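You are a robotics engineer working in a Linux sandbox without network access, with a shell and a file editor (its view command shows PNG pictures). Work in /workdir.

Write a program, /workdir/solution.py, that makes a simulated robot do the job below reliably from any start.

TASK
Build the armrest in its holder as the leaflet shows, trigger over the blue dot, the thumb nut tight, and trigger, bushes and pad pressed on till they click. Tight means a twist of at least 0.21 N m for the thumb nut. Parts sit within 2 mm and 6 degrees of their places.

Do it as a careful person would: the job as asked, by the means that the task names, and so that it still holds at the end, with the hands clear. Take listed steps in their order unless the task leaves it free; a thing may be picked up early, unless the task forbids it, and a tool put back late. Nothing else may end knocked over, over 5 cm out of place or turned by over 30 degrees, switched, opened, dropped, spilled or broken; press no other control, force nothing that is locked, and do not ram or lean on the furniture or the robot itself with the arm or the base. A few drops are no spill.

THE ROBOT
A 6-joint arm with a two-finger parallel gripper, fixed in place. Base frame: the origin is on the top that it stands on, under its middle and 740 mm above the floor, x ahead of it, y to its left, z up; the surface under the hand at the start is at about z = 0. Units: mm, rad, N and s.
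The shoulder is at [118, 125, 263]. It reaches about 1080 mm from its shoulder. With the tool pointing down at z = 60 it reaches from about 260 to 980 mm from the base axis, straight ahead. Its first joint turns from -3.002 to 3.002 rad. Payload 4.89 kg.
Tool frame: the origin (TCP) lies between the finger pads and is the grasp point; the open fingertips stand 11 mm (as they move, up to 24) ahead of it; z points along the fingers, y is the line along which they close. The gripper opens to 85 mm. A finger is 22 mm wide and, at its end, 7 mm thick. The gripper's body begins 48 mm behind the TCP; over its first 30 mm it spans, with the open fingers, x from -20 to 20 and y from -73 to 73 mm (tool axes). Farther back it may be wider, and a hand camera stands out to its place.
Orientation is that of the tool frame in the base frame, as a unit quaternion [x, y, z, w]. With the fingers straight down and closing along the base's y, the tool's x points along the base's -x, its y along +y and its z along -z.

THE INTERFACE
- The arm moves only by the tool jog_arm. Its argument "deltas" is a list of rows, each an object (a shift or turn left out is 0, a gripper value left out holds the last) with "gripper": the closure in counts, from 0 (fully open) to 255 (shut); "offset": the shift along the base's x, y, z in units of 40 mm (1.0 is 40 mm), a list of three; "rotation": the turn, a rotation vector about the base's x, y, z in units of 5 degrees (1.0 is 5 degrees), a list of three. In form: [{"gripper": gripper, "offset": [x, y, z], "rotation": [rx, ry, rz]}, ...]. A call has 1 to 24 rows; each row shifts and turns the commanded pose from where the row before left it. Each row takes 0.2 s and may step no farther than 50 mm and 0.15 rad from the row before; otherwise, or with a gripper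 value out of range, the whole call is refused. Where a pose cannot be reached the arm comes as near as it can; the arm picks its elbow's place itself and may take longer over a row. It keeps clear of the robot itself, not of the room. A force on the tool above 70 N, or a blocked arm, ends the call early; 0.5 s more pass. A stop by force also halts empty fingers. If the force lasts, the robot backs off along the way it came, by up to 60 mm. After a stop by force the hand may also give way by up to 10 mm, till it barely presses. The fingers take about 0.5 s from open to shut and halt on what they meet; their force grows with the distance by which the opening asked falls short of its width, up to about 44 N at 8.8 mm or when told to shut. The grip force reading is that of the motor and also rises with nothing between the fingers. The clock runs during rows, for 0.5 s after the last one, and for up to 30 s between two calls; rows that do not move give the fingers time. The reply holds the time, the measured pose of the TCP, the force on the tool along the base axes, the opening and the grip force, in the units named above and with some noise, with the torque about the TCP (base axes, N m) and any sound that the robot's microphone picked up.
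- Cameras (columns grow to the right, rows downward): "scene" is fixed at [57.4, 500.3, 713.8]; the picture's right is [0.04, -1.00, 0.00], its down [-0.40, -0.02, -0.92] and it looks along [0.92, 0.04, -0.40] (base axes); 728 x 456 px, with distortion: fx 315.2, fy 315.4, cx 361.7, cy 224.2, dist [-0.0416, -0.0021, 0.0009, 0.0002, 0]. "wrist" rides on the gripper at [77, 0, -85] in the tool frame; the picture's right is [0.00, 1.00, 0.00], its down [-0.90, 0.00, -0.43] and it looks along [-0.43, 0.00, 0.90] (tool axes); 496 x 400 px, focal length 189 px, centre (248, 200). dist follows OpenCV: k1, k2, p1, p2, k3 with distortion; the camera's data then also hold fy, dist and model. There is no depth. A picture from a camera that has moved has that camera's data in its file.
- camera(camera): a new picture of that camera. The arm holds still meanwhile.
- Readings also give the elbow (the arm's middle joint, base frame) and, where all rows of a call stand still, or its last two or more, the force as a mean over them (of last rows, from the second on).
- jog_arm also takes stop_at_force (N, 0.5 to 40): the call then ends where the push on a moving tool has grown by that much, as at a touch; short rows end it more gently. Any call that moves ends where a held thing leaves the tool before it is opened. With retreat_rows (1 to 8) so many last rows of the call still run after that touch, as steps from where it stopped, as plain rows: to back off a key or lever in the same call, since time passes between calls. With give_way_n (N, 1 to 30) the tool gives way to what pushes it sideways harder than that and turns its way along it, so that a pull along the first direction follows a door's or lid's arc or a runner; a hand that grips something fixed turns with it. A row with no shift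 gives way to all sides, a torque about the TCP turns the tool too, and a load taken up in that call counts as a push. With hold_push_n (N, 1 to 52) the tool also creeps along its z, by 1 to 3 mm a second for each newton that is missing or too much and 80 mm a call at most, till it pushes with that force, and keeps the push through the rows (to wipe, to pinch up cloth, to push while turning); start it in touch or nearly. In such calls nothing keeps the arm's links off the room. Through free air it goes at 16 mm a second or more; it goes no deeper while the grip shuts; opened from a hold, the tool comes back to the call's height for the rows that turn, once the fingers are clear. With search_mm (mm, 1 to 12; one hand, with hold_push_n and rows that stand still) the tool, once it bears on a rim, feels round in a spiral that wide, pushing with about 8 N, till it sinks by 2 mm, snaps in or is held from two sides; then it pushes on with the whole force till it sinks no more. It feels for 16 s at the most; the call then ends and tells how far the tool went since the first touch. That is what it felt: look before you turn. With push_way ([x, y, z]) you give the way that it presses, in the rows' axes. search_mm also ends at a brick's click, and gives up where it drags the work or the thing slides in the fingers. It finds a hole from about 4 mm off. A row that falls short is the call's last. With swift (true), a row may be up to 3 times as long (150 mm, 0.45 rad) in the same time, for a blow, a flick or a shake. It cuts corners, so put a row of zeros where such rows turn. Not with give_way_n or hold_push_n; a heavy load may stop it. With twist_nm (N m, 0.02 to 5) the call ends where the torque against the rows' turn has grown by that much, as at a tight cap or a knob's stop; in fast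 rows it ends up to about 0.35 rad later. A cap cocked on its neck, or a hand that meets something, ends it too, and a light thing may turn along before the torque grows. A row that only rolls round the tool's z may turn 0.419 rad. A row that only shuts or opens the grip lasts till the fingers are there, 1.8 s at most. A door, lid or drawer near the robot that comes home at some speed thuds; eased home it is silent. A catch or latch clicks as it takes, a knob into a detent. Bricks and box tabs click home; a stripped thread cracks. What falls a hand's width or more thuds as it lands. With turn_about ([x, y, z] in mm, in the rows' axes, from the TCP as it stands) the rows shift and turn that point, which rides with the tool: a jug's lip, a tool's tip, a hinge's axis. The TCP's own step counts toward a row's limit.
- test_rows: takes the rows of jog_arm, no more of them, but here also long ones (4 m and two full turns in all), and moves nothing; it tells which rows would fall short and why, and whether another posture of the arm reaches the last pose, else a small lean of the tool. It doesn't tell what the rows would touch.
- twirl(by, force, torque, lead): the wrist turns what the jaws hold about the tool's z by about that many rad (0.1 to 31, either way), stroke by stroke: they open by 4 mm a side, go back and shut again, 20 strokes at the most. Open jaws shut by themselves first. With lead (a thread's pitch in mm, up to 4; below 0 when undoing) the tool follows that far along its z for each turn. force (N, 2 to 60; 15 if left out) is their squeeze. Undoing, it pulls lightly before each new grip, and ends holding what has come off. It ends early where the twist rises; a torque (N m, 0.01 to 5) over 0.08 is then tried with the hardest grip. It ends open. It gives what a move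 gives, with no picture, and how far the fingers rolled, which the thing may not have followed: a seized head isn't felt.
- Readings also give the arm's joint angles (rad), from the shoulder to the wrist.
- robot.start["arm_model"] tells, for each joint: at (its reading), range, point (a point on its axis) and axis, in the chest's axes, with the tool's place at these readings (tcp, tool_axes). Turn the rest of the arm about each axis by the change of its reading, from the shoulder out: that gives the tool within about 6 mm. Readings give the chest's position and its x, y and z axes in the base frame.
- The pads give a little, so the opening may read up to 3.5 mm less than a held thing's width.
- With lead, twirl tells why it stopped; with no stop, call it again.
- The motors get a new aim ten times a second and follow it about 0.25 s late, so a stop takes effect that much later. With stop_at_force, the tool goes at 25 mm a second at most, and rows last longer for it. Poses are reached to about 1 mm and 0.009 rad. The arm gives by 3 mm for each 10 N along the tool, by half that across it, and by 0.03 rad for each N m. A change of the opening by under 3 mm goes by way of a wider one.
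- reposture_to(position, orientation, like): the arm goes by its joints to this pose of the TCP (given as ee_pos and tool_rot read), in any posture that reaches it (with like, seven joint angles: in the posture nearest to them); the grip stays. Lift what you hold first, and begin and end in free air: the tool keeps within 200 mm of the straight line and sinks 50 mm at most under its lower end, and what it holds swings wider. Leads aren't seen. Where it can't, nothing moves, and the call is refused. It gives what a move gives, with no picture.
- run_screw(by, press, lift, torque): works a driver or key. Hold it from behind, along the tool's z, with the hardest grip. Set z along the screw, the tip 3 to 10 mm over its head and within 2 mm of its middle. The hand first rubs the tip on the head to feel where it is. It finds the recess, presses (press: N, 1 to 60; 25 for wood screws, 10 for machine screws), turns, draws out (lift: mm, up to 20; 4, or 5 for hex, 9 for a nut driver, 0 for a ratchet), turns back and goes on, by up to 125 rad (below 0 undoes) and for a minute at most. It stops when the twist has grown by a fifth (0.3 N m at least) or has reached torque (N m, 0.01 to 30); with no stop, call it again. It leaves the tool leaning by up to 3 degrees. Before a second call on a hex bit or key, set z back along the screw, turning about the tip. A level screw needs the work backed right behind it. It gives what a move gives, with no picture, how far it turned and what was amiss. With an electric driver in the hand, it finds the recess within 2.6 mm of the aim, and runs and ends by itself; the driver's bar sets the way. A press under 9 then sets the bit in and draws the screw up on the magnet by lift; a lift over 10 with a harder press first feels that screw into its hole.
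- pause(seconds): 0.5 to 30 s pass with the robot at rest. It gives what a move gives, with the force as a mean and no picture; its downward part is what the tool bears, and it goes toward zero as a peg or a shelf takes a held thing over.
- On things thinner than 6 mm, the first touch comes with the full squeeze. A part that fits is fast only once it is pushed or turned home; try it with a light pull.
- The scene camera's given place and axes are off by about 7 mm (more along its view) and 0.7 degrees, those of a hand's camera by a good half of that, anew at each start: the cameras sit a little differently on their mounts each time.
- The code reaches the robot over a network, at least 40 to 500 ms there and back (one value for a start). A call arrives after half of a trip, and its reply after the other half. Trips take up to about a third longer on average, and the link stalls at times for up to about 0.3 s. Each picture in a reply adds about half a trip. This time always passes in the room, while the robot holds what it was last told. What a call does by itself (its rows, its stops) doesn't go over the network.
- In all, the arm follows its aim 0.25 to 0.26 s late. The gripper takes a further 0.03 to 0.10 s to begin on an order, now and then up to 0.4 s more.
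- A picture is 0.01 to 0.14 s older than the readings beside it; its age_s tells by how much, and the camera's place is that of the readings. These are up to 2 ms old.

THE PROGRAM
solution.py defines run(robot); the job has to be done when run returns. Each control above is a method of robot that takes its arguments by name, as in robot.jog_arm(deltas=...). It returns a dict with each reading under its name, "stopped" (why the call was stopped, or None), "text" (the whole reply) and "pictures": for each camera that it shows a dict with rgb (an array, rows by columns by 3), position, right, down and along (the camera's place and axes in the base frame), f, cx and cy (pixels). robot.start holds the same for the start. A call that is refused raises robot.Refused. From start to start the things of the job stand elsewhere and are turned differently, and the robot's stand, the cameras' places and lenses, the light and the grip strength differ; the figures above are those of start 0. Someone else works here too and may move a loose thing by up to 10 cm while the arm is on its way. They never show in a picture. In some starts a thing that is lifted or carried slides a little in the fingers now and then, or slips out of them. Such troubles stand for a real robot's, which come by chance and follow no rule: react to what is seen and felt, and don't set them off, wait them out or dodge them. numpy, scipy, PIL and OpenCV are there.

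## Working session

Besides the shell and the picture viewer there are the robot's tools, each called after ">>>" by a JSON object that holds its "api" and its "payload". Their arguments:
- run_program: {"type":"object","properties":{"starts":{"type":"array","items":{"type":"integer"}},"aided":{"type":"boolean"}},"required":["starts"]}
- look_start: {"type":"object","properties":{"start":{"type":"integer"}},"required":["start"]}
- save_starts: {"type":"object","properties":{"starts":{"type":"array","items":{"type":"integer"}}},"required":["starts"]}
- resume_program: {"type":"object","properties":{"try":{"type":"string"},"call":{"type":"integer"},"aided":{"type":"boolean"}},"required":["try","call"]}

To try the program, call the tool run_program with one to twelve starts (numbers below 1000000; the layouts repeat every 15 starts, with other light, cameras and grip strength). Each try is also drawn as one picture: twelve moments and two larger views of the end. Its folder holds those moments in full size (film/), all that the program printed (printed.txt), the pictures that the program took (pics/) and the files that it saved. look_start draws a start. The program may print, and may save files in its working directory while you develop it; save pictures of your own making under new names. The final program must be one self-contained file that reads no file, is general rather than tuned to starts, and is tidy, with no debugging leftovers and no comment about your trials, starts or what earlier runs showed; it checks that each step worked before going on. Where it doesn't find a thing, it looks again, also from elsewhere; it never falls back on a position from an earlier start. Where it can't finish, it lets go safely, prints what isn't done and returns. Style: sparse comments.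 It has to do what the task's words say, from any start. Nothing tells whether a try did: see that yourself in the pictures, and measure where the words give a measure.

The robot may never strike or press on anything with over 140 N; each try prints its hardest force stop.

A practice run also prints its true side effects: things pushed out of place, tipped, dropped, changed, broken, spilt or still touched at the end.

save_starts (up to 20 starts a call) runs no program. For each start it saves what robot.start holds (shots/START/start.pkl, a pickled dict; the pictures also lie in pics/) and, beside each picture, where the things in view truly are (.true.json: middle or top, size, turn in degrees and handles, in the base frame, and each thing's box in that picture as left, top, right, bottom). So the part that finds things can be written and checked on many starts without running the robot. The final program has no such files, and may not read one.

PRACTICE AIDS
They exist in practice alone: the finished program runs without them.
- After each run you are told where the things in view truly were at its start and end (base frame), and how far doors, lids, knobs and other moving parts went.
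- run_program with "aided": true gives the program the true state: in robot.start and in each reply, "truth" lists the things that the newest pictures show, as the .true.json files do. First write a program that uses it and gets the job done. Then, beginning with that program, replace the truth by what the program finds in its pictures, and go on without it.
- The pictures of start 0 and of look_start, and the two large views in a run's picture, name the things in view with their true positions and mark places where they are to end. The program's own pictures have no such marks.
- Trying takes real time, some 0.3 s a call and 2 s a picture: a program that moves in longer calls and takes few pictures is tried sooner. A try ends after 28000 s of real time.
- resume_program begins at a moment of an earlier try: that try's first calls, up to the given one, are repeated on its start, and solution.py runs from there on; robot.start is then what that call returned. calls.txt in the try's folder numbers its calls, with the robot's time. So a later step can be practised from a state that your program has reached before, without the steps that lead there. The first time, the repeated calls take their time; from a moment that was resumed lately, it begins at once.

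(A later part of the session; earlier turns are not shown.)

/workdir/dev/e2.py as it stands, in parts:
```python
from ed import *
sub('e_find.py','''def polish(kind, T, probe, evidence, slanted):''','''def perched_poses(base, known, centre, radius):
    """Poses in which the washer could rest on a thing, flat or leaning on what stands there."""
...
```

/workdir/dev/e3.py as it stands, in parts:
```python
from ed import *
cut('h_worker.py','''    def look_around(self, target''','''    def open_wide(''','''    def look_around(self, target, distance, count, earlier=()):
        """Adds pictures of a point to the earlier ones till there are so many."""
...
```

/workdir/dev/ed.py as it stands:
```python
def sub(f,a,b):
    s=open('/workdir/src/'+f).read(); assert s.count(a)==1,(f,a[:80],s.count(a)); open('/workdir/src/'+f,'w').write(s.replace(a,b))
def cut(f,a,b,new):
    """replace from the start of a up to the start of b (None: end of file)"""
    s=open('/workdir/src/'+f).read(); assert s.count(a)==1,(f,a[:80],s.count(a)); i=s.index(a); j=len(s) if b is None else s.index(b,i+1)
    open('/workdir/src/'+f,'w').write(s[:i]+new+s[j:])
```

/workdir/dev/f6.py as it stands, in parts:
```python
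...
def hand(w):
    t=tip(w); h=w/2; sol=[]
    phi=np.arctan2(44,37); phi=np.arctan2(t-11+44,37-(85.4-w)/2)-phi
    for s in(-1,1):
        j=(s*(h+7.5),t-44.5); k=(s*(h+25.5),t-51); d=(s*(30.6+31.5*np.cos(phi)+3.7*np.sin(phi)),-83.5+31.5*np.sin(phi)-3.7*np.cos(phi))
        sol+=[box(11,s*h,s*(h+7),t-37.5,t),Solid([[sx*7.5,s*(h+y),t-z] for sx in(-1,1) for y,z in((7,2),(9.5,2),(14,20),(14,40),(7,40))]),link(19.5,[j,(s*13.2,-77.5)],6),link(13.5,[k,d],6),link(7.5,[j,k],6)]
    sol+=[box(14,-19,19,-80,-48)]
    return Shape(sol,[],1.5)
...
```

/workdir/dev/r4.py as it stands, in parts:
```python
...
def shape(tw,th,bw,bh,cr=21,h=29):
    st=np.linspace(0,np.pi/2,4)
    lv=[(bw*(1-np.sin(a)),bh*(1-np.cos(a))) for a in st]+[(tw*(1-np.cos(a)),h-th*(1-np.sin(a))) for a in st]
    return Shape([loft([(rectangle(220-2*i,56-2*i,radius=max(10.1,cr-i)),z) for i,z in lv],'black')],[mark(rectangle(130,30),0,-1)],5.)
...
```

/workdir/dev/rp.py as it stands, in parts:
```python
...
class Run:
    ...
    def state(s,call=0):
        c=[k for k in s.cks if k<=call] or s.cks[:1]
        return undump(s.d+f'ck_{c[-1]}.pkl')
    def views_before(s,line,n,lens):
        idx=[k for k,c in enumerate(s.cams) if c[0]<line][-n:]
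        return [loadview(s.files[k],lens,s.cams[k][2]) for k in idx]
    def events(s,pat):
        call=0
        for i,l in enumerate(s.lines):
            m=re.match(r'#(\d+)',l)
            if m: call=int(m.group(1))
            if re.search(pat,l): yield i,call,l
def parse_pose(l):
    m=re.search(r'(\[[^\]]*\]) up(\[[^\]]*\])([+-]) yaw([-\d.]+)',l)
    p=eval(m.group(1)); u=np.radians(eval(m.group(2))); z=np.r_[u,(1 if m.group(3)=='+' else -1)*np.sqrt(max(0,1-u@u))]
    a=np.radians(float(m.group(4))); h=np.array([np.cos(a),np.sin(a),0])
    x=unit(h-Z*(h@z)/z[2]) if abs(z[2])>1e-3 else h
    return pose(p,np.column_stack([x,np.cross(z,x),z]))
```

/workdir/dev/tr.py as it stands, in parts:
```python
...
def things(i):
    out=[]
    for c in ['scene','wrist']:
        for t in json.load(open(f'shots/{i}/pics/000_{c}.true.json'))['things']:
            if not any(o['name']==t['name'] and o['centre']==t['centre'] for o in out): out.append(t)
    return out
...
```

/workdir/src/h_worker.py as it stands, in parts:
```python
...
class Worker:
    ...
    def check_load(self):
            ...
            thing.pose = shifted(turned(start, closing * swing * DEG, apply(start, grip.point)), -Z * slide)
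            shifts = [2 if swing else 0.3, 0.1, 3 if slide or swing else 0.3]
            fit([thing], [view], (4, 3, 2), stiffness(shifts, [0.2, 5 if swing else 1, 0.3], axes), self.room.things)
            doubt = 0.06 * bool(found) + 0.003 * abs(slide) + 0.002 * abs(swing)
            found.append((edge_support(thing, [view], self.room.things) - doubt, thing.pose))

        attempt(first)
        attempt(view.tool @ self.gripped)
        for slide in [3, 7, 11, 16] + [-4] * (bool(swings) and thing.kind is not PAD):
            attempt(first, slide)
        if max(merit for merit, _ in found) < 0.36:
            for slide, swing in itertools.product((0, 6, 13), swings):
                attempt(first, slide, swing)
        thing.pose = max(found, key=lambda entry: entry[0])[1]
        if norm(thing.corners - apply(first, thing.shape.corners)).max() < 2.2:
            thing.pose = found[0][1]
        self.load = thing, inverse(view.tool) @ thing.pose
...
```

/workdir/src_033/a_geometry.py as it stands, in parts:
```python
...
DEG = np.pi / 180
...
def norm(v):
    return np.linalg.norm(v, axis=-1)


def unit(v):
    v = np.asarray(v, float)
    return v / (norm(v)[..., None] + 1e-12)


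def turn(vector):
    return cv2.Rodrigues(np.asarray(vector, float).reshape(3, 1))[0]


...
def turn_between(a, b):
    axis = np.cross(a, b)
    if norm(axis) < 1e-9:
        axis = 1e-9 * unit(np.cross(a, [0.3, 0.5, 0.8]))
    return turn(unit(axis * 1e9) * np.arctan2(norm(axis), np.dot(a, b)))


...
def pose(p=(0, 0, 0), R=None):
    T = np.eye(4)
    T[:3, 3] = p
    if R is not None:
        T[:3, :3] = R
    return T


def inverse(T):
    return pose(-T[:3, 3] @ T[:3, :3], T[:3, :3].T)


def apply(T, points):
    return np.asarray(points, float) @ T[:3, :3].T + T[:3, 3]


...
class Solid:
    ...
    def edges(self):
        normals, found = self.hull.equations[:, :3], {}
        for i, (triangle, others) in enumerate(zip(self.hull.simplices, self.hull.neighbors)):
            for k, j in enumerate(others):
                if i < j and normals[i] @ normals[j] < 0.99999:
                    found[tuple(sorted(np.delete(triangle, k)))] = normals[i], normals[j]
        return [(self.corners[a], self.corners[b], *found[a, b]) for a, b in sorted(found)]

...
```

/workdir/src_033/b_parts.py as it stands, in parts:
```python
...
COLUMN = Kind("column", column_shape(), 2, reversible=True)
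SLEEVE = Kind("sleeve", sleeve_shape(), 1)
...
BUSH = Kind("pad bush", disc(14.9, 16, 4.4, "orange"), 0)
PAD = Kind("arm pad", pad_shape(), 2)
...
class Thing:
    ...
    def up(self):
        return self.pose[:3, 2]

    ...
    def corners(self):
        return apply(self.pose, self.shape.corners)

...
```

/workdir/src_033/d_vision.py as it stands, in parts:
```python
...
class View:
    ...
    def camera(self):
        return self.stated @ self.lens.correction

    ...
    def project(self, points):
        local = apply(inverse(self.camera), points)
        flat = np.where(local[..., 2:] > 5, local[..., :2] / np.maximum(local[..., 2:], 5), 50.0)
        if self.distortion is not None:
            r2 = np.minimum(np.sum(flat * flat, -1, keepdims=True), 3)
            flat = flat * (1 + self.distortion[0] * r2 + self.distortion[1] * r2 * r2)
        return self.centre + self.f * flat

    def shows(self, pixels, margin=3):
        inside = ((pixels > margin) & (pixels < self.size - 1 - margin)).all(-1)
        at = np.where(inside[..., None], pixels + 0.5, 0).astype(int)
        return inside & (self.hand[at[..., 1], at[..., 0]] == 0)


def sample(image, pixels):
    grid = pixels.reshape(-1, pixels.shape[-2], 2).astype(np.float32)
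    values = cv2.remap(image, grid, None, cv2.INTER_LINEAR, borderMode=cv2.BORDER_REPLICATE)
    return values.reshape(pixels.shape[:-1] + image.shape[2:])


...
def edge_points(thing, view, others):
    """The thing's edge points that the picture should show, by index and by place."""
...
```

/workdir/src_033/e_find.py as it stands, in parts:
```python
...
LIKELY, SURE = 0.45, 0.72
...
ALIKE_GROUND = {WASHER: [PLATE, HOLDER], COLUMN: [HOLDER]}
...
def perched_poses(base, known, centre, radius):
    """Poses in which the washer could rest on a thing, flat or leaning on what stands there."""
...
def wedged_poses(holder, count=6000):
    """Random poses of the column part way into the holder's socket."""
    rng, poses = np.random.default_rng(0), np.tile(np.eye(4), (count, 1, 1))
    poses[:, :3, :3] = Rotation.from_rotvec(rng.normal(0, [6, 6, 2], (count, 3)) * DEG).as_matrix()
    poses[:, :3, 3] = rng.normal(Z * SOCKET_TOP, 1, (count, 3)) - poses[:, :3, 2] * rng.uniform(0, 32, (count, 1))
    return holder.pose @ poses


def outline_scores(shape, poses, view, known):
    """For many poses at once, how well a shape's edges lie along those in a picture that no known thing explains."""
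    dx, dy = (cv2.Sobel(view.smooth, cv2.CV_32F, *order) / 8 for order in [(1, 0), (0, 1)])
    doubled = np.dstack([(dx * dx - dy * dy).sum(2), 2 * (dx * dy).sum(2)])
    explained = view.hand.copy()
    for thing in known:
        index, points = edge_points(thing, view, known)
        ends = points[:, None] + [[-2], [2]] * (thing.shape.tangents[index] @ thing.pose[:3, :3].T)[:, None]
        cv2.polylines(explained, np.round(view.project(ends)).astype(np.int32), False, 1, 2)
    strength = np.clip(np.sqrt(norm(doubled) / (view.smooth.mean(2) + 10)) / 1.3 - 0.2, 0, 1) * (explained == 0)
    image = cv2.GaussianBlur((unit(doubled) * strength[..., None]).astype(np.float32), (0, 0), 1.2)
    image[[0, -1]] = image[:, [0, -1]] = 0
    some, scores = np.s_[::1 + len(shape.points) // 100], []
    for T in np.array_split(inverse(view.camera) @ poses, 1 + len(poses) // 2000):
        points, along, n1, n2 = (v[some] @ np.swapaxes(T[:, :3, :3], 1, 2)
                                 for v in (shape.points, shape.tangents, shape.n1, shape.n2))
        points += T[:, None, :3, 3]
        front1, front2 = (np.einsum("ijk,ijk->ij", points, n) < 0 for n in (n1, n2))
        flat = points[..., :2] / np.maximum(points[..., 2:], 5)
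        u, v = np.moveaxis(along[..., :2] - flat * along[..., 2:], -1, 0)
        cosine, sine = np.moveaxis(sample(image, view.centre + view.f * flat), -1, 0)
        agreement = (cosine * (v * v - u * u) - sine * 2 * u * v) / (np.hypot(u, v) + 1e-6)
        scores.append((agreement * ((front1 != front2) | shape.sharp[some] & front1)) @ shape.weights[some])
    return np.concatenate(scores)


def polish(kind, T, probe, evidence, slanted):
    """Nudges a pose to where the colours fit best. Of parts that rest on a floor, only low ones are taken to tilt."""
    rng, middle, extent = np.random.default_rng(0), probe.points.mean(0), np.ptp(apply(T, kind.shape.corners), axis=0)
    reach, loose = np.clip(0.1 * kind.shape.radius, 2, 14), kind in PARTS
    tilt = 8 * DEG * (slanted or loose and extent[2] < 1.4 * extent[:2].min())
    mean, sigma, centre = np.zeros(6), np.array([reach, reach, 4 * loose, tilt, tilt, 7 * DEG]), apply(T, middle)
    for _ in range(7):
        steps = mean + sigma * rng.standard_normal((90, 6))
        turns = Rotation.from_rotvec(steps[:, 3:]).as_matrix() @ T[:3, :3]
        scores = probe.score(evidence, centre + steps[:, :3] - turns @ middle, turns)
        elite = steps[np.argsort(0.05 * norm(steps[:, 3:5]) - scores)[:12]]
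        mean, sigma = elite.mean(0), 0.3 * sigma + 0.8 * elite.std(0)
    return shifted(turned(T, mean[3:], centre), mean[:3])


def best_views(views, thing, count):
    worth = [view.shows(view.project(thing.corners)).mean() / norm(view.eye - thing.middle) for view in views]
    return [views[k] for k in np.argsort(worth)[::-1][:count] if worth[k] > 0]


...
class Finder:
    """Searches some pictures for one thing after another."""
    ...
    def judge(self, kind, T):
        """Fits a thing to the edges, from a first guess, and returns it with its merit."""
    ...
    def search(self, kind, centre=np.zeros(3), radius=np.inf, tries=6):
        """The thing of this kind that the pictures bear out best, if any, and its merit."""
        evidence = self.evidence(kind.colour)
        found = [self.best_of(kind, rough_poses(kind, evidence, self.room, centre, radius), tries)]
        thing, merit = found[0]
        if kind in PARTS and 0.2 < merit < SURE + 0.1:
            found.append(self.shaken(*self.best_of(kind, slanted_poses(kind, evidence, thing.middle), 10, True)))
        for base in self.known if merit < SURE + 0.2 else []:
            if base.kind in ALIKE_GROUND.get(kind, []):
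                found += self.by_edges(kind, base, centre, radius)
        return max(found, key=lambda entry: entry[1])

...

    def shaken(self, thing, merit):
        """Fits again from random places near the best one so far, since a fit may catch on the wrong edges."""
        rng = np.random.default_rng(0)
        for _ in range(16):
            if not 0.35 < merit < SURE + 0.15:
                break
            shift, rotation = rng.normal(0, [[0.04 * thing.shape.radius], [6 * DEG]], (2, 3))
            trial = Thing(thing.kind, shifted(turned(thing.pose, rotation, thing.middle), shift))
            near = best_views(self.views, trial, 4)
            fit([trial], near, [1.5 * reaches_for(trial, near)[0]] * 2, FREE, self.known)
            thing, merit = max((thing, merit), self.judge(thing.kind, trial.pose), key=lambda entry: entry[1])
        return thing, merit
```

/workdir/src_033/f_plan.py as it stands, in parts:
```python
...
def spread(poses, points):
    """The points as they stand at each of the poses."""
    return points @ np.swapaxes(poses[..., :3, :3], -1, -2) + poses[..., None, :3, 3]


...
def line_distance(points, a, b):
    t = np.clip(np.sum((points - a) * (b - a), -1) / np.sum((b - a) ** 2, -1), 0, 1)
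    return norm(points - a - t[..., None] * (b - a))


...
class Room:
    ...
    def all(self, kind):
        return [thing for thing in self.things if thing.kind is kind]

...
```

```bash
cd /workdir/dev; python3 - <<'E'
from ed import *
sub('h_worker.py','(bool(swings) and thing.kind is not PAD)','(self.touched and thing.kind is not PAD)')
cut('e_find.py','def outline_scores(','def polish(','''class Edges:
    """The edges in a picture that no known thing explains."""

    def __init__(self, view, known):
        dx, dy = (cv2.Sobel(view.smooth, cv2.CV_32F, *order) / 8 for order in [(1, 0), (0, 1)])
        doubled = np.dstack([(dx * dx - dy * dy).sum(2), 2 * (dx * dy).sum(2)])
        explained = view.hand.copy()
        for thing in known:
            index, points = edge_points(thing, view, known)
            ends = points[:, None] + [[-2], [2]] * (thing.shape.tangents[index] @ thing.pose[:3, :3].T)[:, None]
            cv2.polylines(explained, np.round(view.project(ends)).astype(np.int32), False, 1, 2)
        self.view, self.free = view, np.float32(explained == 0)
        strength = np.clip(np.sqrt(norm(doubled) / (view.smooth.mean(2) + 10)) / 1.3 - 0.2, 0, 1) * self.free
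        self.image = cv2.GaussianBlur((unit(doubled) * strength[..., None]).astype(np.float32), (0, 0), 1.2)
        self.image[[0, -1]] = self.image[:, [0, -1]] = 0

    def along(self, points, tangents):
        """How well edges run along the tangents at these points, all in the camera's frame."""
        flat = points[..., :2] / np.maximum(points[..., 2:], 5)
        u, v = np.moveaxis(tangents[..., :2] - flat * tangents[..., 2:], -1, 0)
        cosine, sine = np.moveaxis(sample(self.image, self.view.centre + self.view.f * flat), -1, 0)
        return (cosine * (v * v - u * u) - sine * 2 * u * v) / (np.hypot(u, v) + 1e-6)

    def scores(self, shape, poses):
        """For many poses at once, how well a shape's edges lie along these."""
        some, scores = np.s_[::1 + len(shape.points) // 100], []
        for T in np.array_split(inverse(self.view.camera) @ poses, 1 + len(poses) // 2000):
            points, tangents, n1, n2 = (v[some] @ np.swapaxes(T[:, :3, :3], 1, 2)
                                        for v in (shape.points, shape.tangents, shape.n1, shape.n2))
            points += T[:, None, :3, 3]
            front1, front2 = (np.einsum("ijk,ijk->ij", points, n) < 0 for n in (n1, n2))
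            shown = (front1 != front2) | shape.sharp[some] & front1
            scores.append((self.along(points, tangents) * shown) @ shape.weights[some])
        return np.concatenate(scores)

    @functools.cached_property
    def lines(self):
        """The rays through both ends of each long straight edge."""
        view = self.view
        found = cv2.createLineSegmentDetector().detect(np.ascontiguousarray(view.rgb[..., 1]))[0]
        ends = np.zeros((1, 2, 2)) if found is None else found.reshape(-1, 2, 2)
        free = sample(self.free, np.linspace(ends[:, 0], ends[:, 1], 9, axis=1)).mean(1)
        ends = ends[(free > 0.5) & (norm(ends[:, 0] - ends[:, 1]) > 16)]
        return np.dstack([ends - view.centre, np.full((len(ends), 2), view.f)]) @ view.camera[:3, :3].T


def straight_edges(pictures, centre, radius, count=25):
    """Both ends of the straight edges in space, up to the column's length, that the pictures bear out best."""
    found = [np.zeros((0, 2, 3))]
    for one, other in itertools.permutations(pictures, 2):
        planes = np.cross(other.lines[:, 0], other.lines[:, 1])
        depths = planes @ (other.view.eye - one.view.eye) / (one.lines @ planes.T + 1e-9)
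        found.append((one.view.eye + depths.swapaxes(1, 2)[..., None] * one.lines[:, None]).reshape(-1, 2, 3))
    ends = np.concatenate(found)
    length, middle = norm(ends[:, 1] - ends[:, 0]), ends.mean(1)
    ends = ends[(length > 40) & (length < 130) & (ends[..., 2] > -3).all(1) & (ends[..., 2] < 170).all(1)
                & (norm((middle - centre)[:, :2]) < radius + 40) & (norm(middle) < 1300)][:20000]
    if not len(ends):
        return []
    lines = [apply(inverse(edges.view.camera), np.linspace(ends[:, 0], ends[:, 1], 24, axis=1)) for edges in pictures]
    scores = sum(edges.along(line, line[:, -1:] - line[:, :1]).mean(1) for edges, line in zip(pictures, lines))
    scores, best = scores * norm(ends[:, 1] - ends[:, 0]), []
    while len(best) < count and scores.max() > 0:
        best.append(ends[scores.argmax()])
        scores[line_distance(ends, *best[-1]).max(1) < 4] = 0
    return best


def column_poses_along(edges):
    """Poses in which one of the column's long edges runs along one of these."""
    corner, poses = pose([-22, -9.6, -60]), [np.zeros((0, 4, 4))]
    rolls = np.array([pose(R=turn(Z * roll * DEG)) @ corner for roll in range(0, 360, 10)])
    for (a, b), side, share in itertools.product(edges, (1, -1), (-1, -0.5, 0, 0.5, 1)):
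        middle = (a + b) / 2 + share * unit(b - a) * (120 - norm(b - a)) / 2
        poses.append(pose(middle, turn_between(Z, side * unit(b - a))) @ rolls)
    poses = np.concatenate(poses)
    return poses[(poses[:, 2, :3] @ COLUMN.shape.corners.T).min(1) + poses[:, 2, 3] > -4]


''')
cut('e_find.py','''        for base in self.known if merit < SURE + 0.2 else []:''','''    def shaken(''','''        if kind in ALIKE_GROUND and merit < SURE + 0.2:
            found += self.by_edges(kind, centre, radius)
        return max(found, key=lambda entry: entry[1])

    def by_edges(self, kind, centre, radius):
        """The best fits, with their merits, of a steel part whose colour does not stand out."""
        pictures = {view: Edges(view, self.known) for view in self.views}
        found = []
        for base in (thing for thing in self.known if thing.kind in ALIKE_GROUND[kind]):
            poses = wedged_poses(base) if kind is COLUMN else perched_poses(base, self.known, centre, radius)
            poses = poses[norm(poses[:, :2, 3] - centre[:2]) < radius]
            found += self.best_by_edges(kind, poses, [pictures[view] for view in best_views(self.views, base, 4)])
        if kind is COLUMN:
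            poses = column_poses_along(straight_edges(pictures.values(), centre, radius))
            found += self.best_by_edges(kind, poses, pictures.values())
        return found

    def best_by_edges(self, kind, poses, pictures):
        if not (len(poses) and pictures):
            return []
        scores, found = sum(edges.scores(kind.shape, poses) for edges in pictures), []
        middles = spread(poses, kind.shape.middle[None])[:, 0]
        for _ in range(6):
            best = scores.argmax()
            found.append(self.judge(kind, poses[best]))
            alike = norm(np.cross(poses[:, :3, 2], poses[best, :3, 2])) * kind.shape.radius < 4
            scores[alike & (norm(middles - middles[best]) < 4)] = -np.inf
        return found

''')
E
./mkd.sh; cat > u8.py <<'E'
from rp import *
import time
def sets():
    r=Run('033_start52'); w=r.state(100); w.room.things.remove(w.room.one(COLUMN))
    b=min(w.room.all(BUSH),key=lambda t:norm(t.middle-[417,-255,8])); b.pose=pose([514,117,0])
    yield r,w,np.array([435,-225,46.]),(110,330)
    r=Run('032_start73'); w=r.state(70); w.room.things=[t for t in w.room.things if t.kind not in (COLUMN,PAD,SLEEVE)]
    yield r,w,None,(105,400)
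for r,w,c,(lo,hi) in sets():
    if c is None:
        l=[l for i,k,l in r.events('< seek <column')][1]; c=apply(parse_pose(l),COLUMN.shape.middle); print('true',c)
    last=-1
    for i,call,l in r.events('< search'):
        cams=[k for k in r.cams if k[0]<i]
        if not lo<call<hi or cams[-1][1]==last or 'column' not in l: continue
        n=sum(1 for k in cams if k[1]>last and k[1]>lo); last=cams[-1][1]
        V=r.views_before(i,n,w.lens); t0=time.time(); F=Finder(V,w.room)
        see=sum(v.shows(v.project(c)) for v in V)
        if see<2: continue
        P=[Edges(v,F.known) for v in V]; E=straight_edges(P,np.zeros(3),np.inf); poses=column_poses_along(E); t1=time.time()-t0
        res=F.best_by_edges(COLUMN,poses,P)
        t,m=max(res,key=lambda e:e[1]) if res else (None,0)
        print(call,'views',n,'see',see,'dist',round(np.mean([norm(v.eye-c) for v in V])),'near edges',[k for k,e in enumerate(E) if norm(e.mean(0)-c)<50][:6],len(poses),'%.1f %.1fs'%(t1,time.time()-t0),t and (round(norm(t.middle-c),1),t.up.round(2).tolist(),round(t.pose[2,1],2)),round(m,2),flush=True)
E
python3 u8.py
```

```text
116 views 3 see 3 dist 186 near edges [0, 1, 2, 3, 4, 5] 7278 0.7 1.7s (np.float64(16.2), [-0.91, -0.03, -0.42], np.float64(0.01)) 0.63
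121 views 2 see 2 dist 178 near edges [6, 17, 21, 24] 7558 0.2 0.8s (np.float64(63.0), [-1.0, 0.1, -0.0], np.float64(0.0)) 0.46
128 views 3 see 3 dist 283 near edges [3, 6, 16, 17, 18, 20] 8520 0.6 2.0s (np.float64(15.8), [0.91, 0.02, 0.42], np.float64(-0.01)) 0.77
132 views 2 see 2 dist 173 near edges [0, 1, 2, 3, 4, 5] 7102 0.3 0.9s (np.float64(16.0), [-0.91, -0.03, -0.42], np.float64(0.0)) 0.6
136 views 2 see 2 dist 206 near edges [] 7914 0.2 0.8s (np.float64(296.6), [1.0, 0.03, 0.01], np.float64(0.87)) 0.38
149 views 6 see 6 dist 329 near edges [] 6764 1.4 3.3s (np.float64(324.2), [1.0, 0.03, -0.0], np.float64(0.0)) 0.27
169 views 2 see 2 dist 204 near edges [0, 1, 2, 6, 8, 9] 7524 0.4 1.2s (np.float64(149.0), [0.43, 0.76, 0.49], np.float64(-0.83)) -0.08
173 views 2 see 2 dist 194 near edges [] 8950 0.3 1.1s (np.float64(121.2), [0.86, -0.48, 0.18], np.float64(-0.97)) 0.05
202 views 14 see 3 dist 431 near edges [] 6580 3.1 5.7s (np.float64(345.9), [1.0, 0.02, -0.0], np.float64(0.07)) 0.13
210 views 2 see 2 dist 193 near edges [0, 1, 2, 3, 4, 5] 6192 0.4 1.0s (np.float64(15.3), [0.91, 0.04, 0.4], np.float64(0.02)) 0.56
215 views 2 see 2 dist 130 near edges [] 7848 0.3 0.9s (np.float64(272.1), [1.0, -0.01, -0.01], np.float64(-0.96)) 0.38
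222 views 3 see 3 dist 281 near edges [] 6344 0.5 1.2s (np.float64(334.2), [-1.0, -0.07, -0.03], np.float64(0.81)) 0.02
226 views 2 see 2 dist 191 near edges [0, 2, 7, 22, 23] 7066 0.3 0.9s (np.float64(301.4), [-0.99, 0.09, 0.1], np.float64(0.79)) 0.43
230 views 2 see 2 dist 202 near edges [] 8550 0.3 0.8s (np.float64(90.1), [-1.0, 0.0, 0.0], np.float64(0.7)) 0.51
243 views 6 see 5 dist 288 near edges [13, 18, 21] 4800 1.3 3.0s (np.float64(301.7), [1.0, 0.03, 0.01], np.float64(0.24)) 0.12
247 views 2 see 2 dist 207 near edges [5, 6, 11, 20, 24] 7860 0.4 0.9s (np.float64(7.6), [-0.9, -0.24, -0.35], np.float64(0.26)) 0.59
252 views 2 see 2 dist 133 near edges [5, 7, 11, 15, 19] 8142 0.3 0.9s (np.float64(11.6), [-0.9, -0.21, -0.39], np.float64(-0.58)) 0.5
282 views 14 see 4 dist 397 near edges [] 3448 3.0 4.3s (np.float64(644.2), [1.0, 0.02, -0.0], np.float64(-0.0)) 0.17
286 views 2 see 2 dist 197 near edges [] 7968 0.3 0.7s (np.float64(409.8), [0.93, -0.14, -0.33], np.float64(-0.39)) 0.25
291 views 2 see 2 dist 131 near edges [20] 7210 0.3 0.8s (np.float64(198.0), [0.28, -0.91, -0.32], np.float64(0.12)) 0.26
298 views 3 see 3 dist 280 near edges [1, 3, 4, 7, 14, 15] 7686 0.5 1.4s (np.float64(1.3), [0.89, 0.21, 0.4], np.float64(0.27)) 0.73
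302 views 2 see 2 dist 180 near edges [0, 1, 2, 3, 4, 5] 6666 0.3 0.9s (np.float64(5.7), [0.99, 0.14, -0.0], np.float64(0.0)) 0.55
306 views 2 see 2 dist 218 near edges [] 8310 0.2 0.8s (np.float64(296.7), [1.0, 0.03, 0.0], np.float64(0.84)) 0.34
310 views 2 see 2 dist 190 near edges [16, 17, 19, 20, 21] 8380 0.3 1.2s (np.float64(1.4), [0.89, 0.22, 0.4], np.float64(0.23)) 0.43
316 views 2 see 2 dist 179 near edges [18] 7758 0.3 1.0s (np.float64(901.2), [0.0, 0.0, 1.0], np.float64(0.0)) 0.09
320 views 2 see 2 dist 198 near edges [5, 7, 13, 14, 16, 19] 6290 0.5 1.3s (np.float64(3.1), [0.88, 0.2, 0.43], np.float64(0.27)) 0.46
325 views 2 see 2 dist 199 near edges [] 8412 0.5 1.2s (np.float64(624.3), [0.89, 0.45, -0.06], np.float64(-1.0)) 0.29
true [726.36586532 -12.15539967  23.46      ]
116 views 3 see 2 dist 336 near edges [11] 5052 0.3 1.0s (np.float64(469.7), [0.85, 0.48, -0.2], np.float64(-0.95)) 0.43
137 views 4 see 4 dist 309 near edges [0, 1, 8, 9, 11, 13] 3894 0.6 1.6s (np.float64(137.9), [0.02, -0.5, 0.86], np.float64(-0.5)) 0.23
159 views 6 see 5 dist 330 near edges [1, 2, 5, 6, 7, 8] 4550 0.9 2.8s (np.float64(0.7), [0.96, 0.28, -0.0], np.float64(0.81)) 0.8
206 views 6 see 3 dist 396 near edges [9, 11, 12, 13, 16, 17] 4550 0.8 2.0s (np.float64(1.0), [0.95, 0.3, -0.0], np.float64(0.78)) 0.82
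210 views 2 see 2 dist 197 near edges [1, 20, 22] 7876 0.2 1.0s (np.float64(54.0), [-1.0, -0.02, -0.0], np.float64(0.87)) 0.31
215 views 2 see 2 dist 160 near edges [14, 23, 24] 3930 0.3 1.1s (np.float64(676.9), [0.05, -1.0, 0.01], np.float64(-0.94)) 0.53
223 views 2 see 2 dist 394 near edges [2, 11, 20] 7640 0.2 0.9s (np.float64(53.8), [-0.94, -0.35, -0.0], np.float64(1.0)) 0.21
260 views 14 see 6 dist 438 near edges [8, 23] 6752 2.4 4.8s (np.float64(56.1), [1.0, 0.01, 0.0], np.float64(0.0)) 0.18
273 views 2 see 2 dist 138 near edges [18] 6154 0.2 0.6s (np.float64(59.2), [1.0, 0.01, -0.0], np.float64(0.0)) 0.02
278 views 2 see 2 dist 147 near edges [13, 15, 17, 24] 6034 0.2 0.8s (np.float64(1.8), [0.96, 0.27, -0.01], np.float64(-0.65)) 0.58
306 views 6 see 2 dist 392 near edges [11, 18, 24] 6230 0.6 1.7s (np.float64(489.9), [-1.0, 0.0, -0.0], np.float64(-0.0)) 0.33
319 views 2 see 2 dist 147 near edges [5, 6, 9, 11, 17, 21] 6448 0.2 0.6s (np.float64(61.2), [1.0, 0.01, -0.0], np.float64(1.0)) 0.26
324 views 2 see 2 dist 134 near edges [18] 7082 0.2 0.8s (np.float64(63.9), [-1.0, -0.05, -0.01], np.float64(0.59)) -0.01
353 views 14 see 5 dist 454 near edges [1, 2, 5, 10, 12] 5800 2.0 3.7s (np.float64(101.2), [1.0, -0.05, 0.0], np.float64(0.0)) 0.11
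357 views 2 see 2 dist 140 near edges [0, 1, 2, 3, 6, 9] 6538 0.2 0.9s (np.float64(0.7), [-0.96, -0.28, 0.01], np.float64(0.78)) 0.83
361 views 2 see 2 dist 141 near edges [9, 10, 13, 15] 6868 0.2 0.9s (np.float64(1.6), [0.96, 0.29, 0.02], np.float64(-0.78)) 0.66
365 views 2 see 2 dist 141 near edges [5, 6, 9, 10, 11, 12] 6096 0.2 0.9s (np.float64(12.7), [0.96, 0.28, -0.04], np.float64(-0.99)) 0.49
369 views 2 see 2 dist 140 near edges [] 7152 0.2 0.8s (np.float64(130.5), [0.01, -0.49, 0.87], np.float64(-0.48)) 0.38
```

```bash
cd /workdir; ls; wc -l src/*.py; awk 'length>120 {print FILENAME": "FNR}' src/*.py; cat dev/mk.sh; cat dev/mkd.sh
```

```text
dev
pics
runs
shots
solution.py
src
src_026
src_027
src_029
src_031
src_032
src_033
start0
v
   193 src/a_geometry.py
   198 src/b_parts.py
   226 src/c_arm.py
   259 src/d_vision.py
   478 src/e_find.py
   258 src/f_plan.py
   322 src/g_grips.py
   418 src/h_worker.py
   309 src/i_job.py
  2661 total
#!/bin/bash
# usage: mk.sh [extra dev files]  -> solution.py
cd /workdir; cat src/[a-y]_*.py "$@" > solution.py
#!/bin/bash
# dev build; optional: RUNPREFIX CALL to resume
cd /workdir; dev/mk.sh dev/harness.py dev/run1.py
if [ -n "$1" ]; then d=$(ls -d /workdir/runs/$1* | tail -1); echo "_RESUME='$d/ck_$2.pkl'" >> solution.py; fi
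python3 -c "import solution"
```

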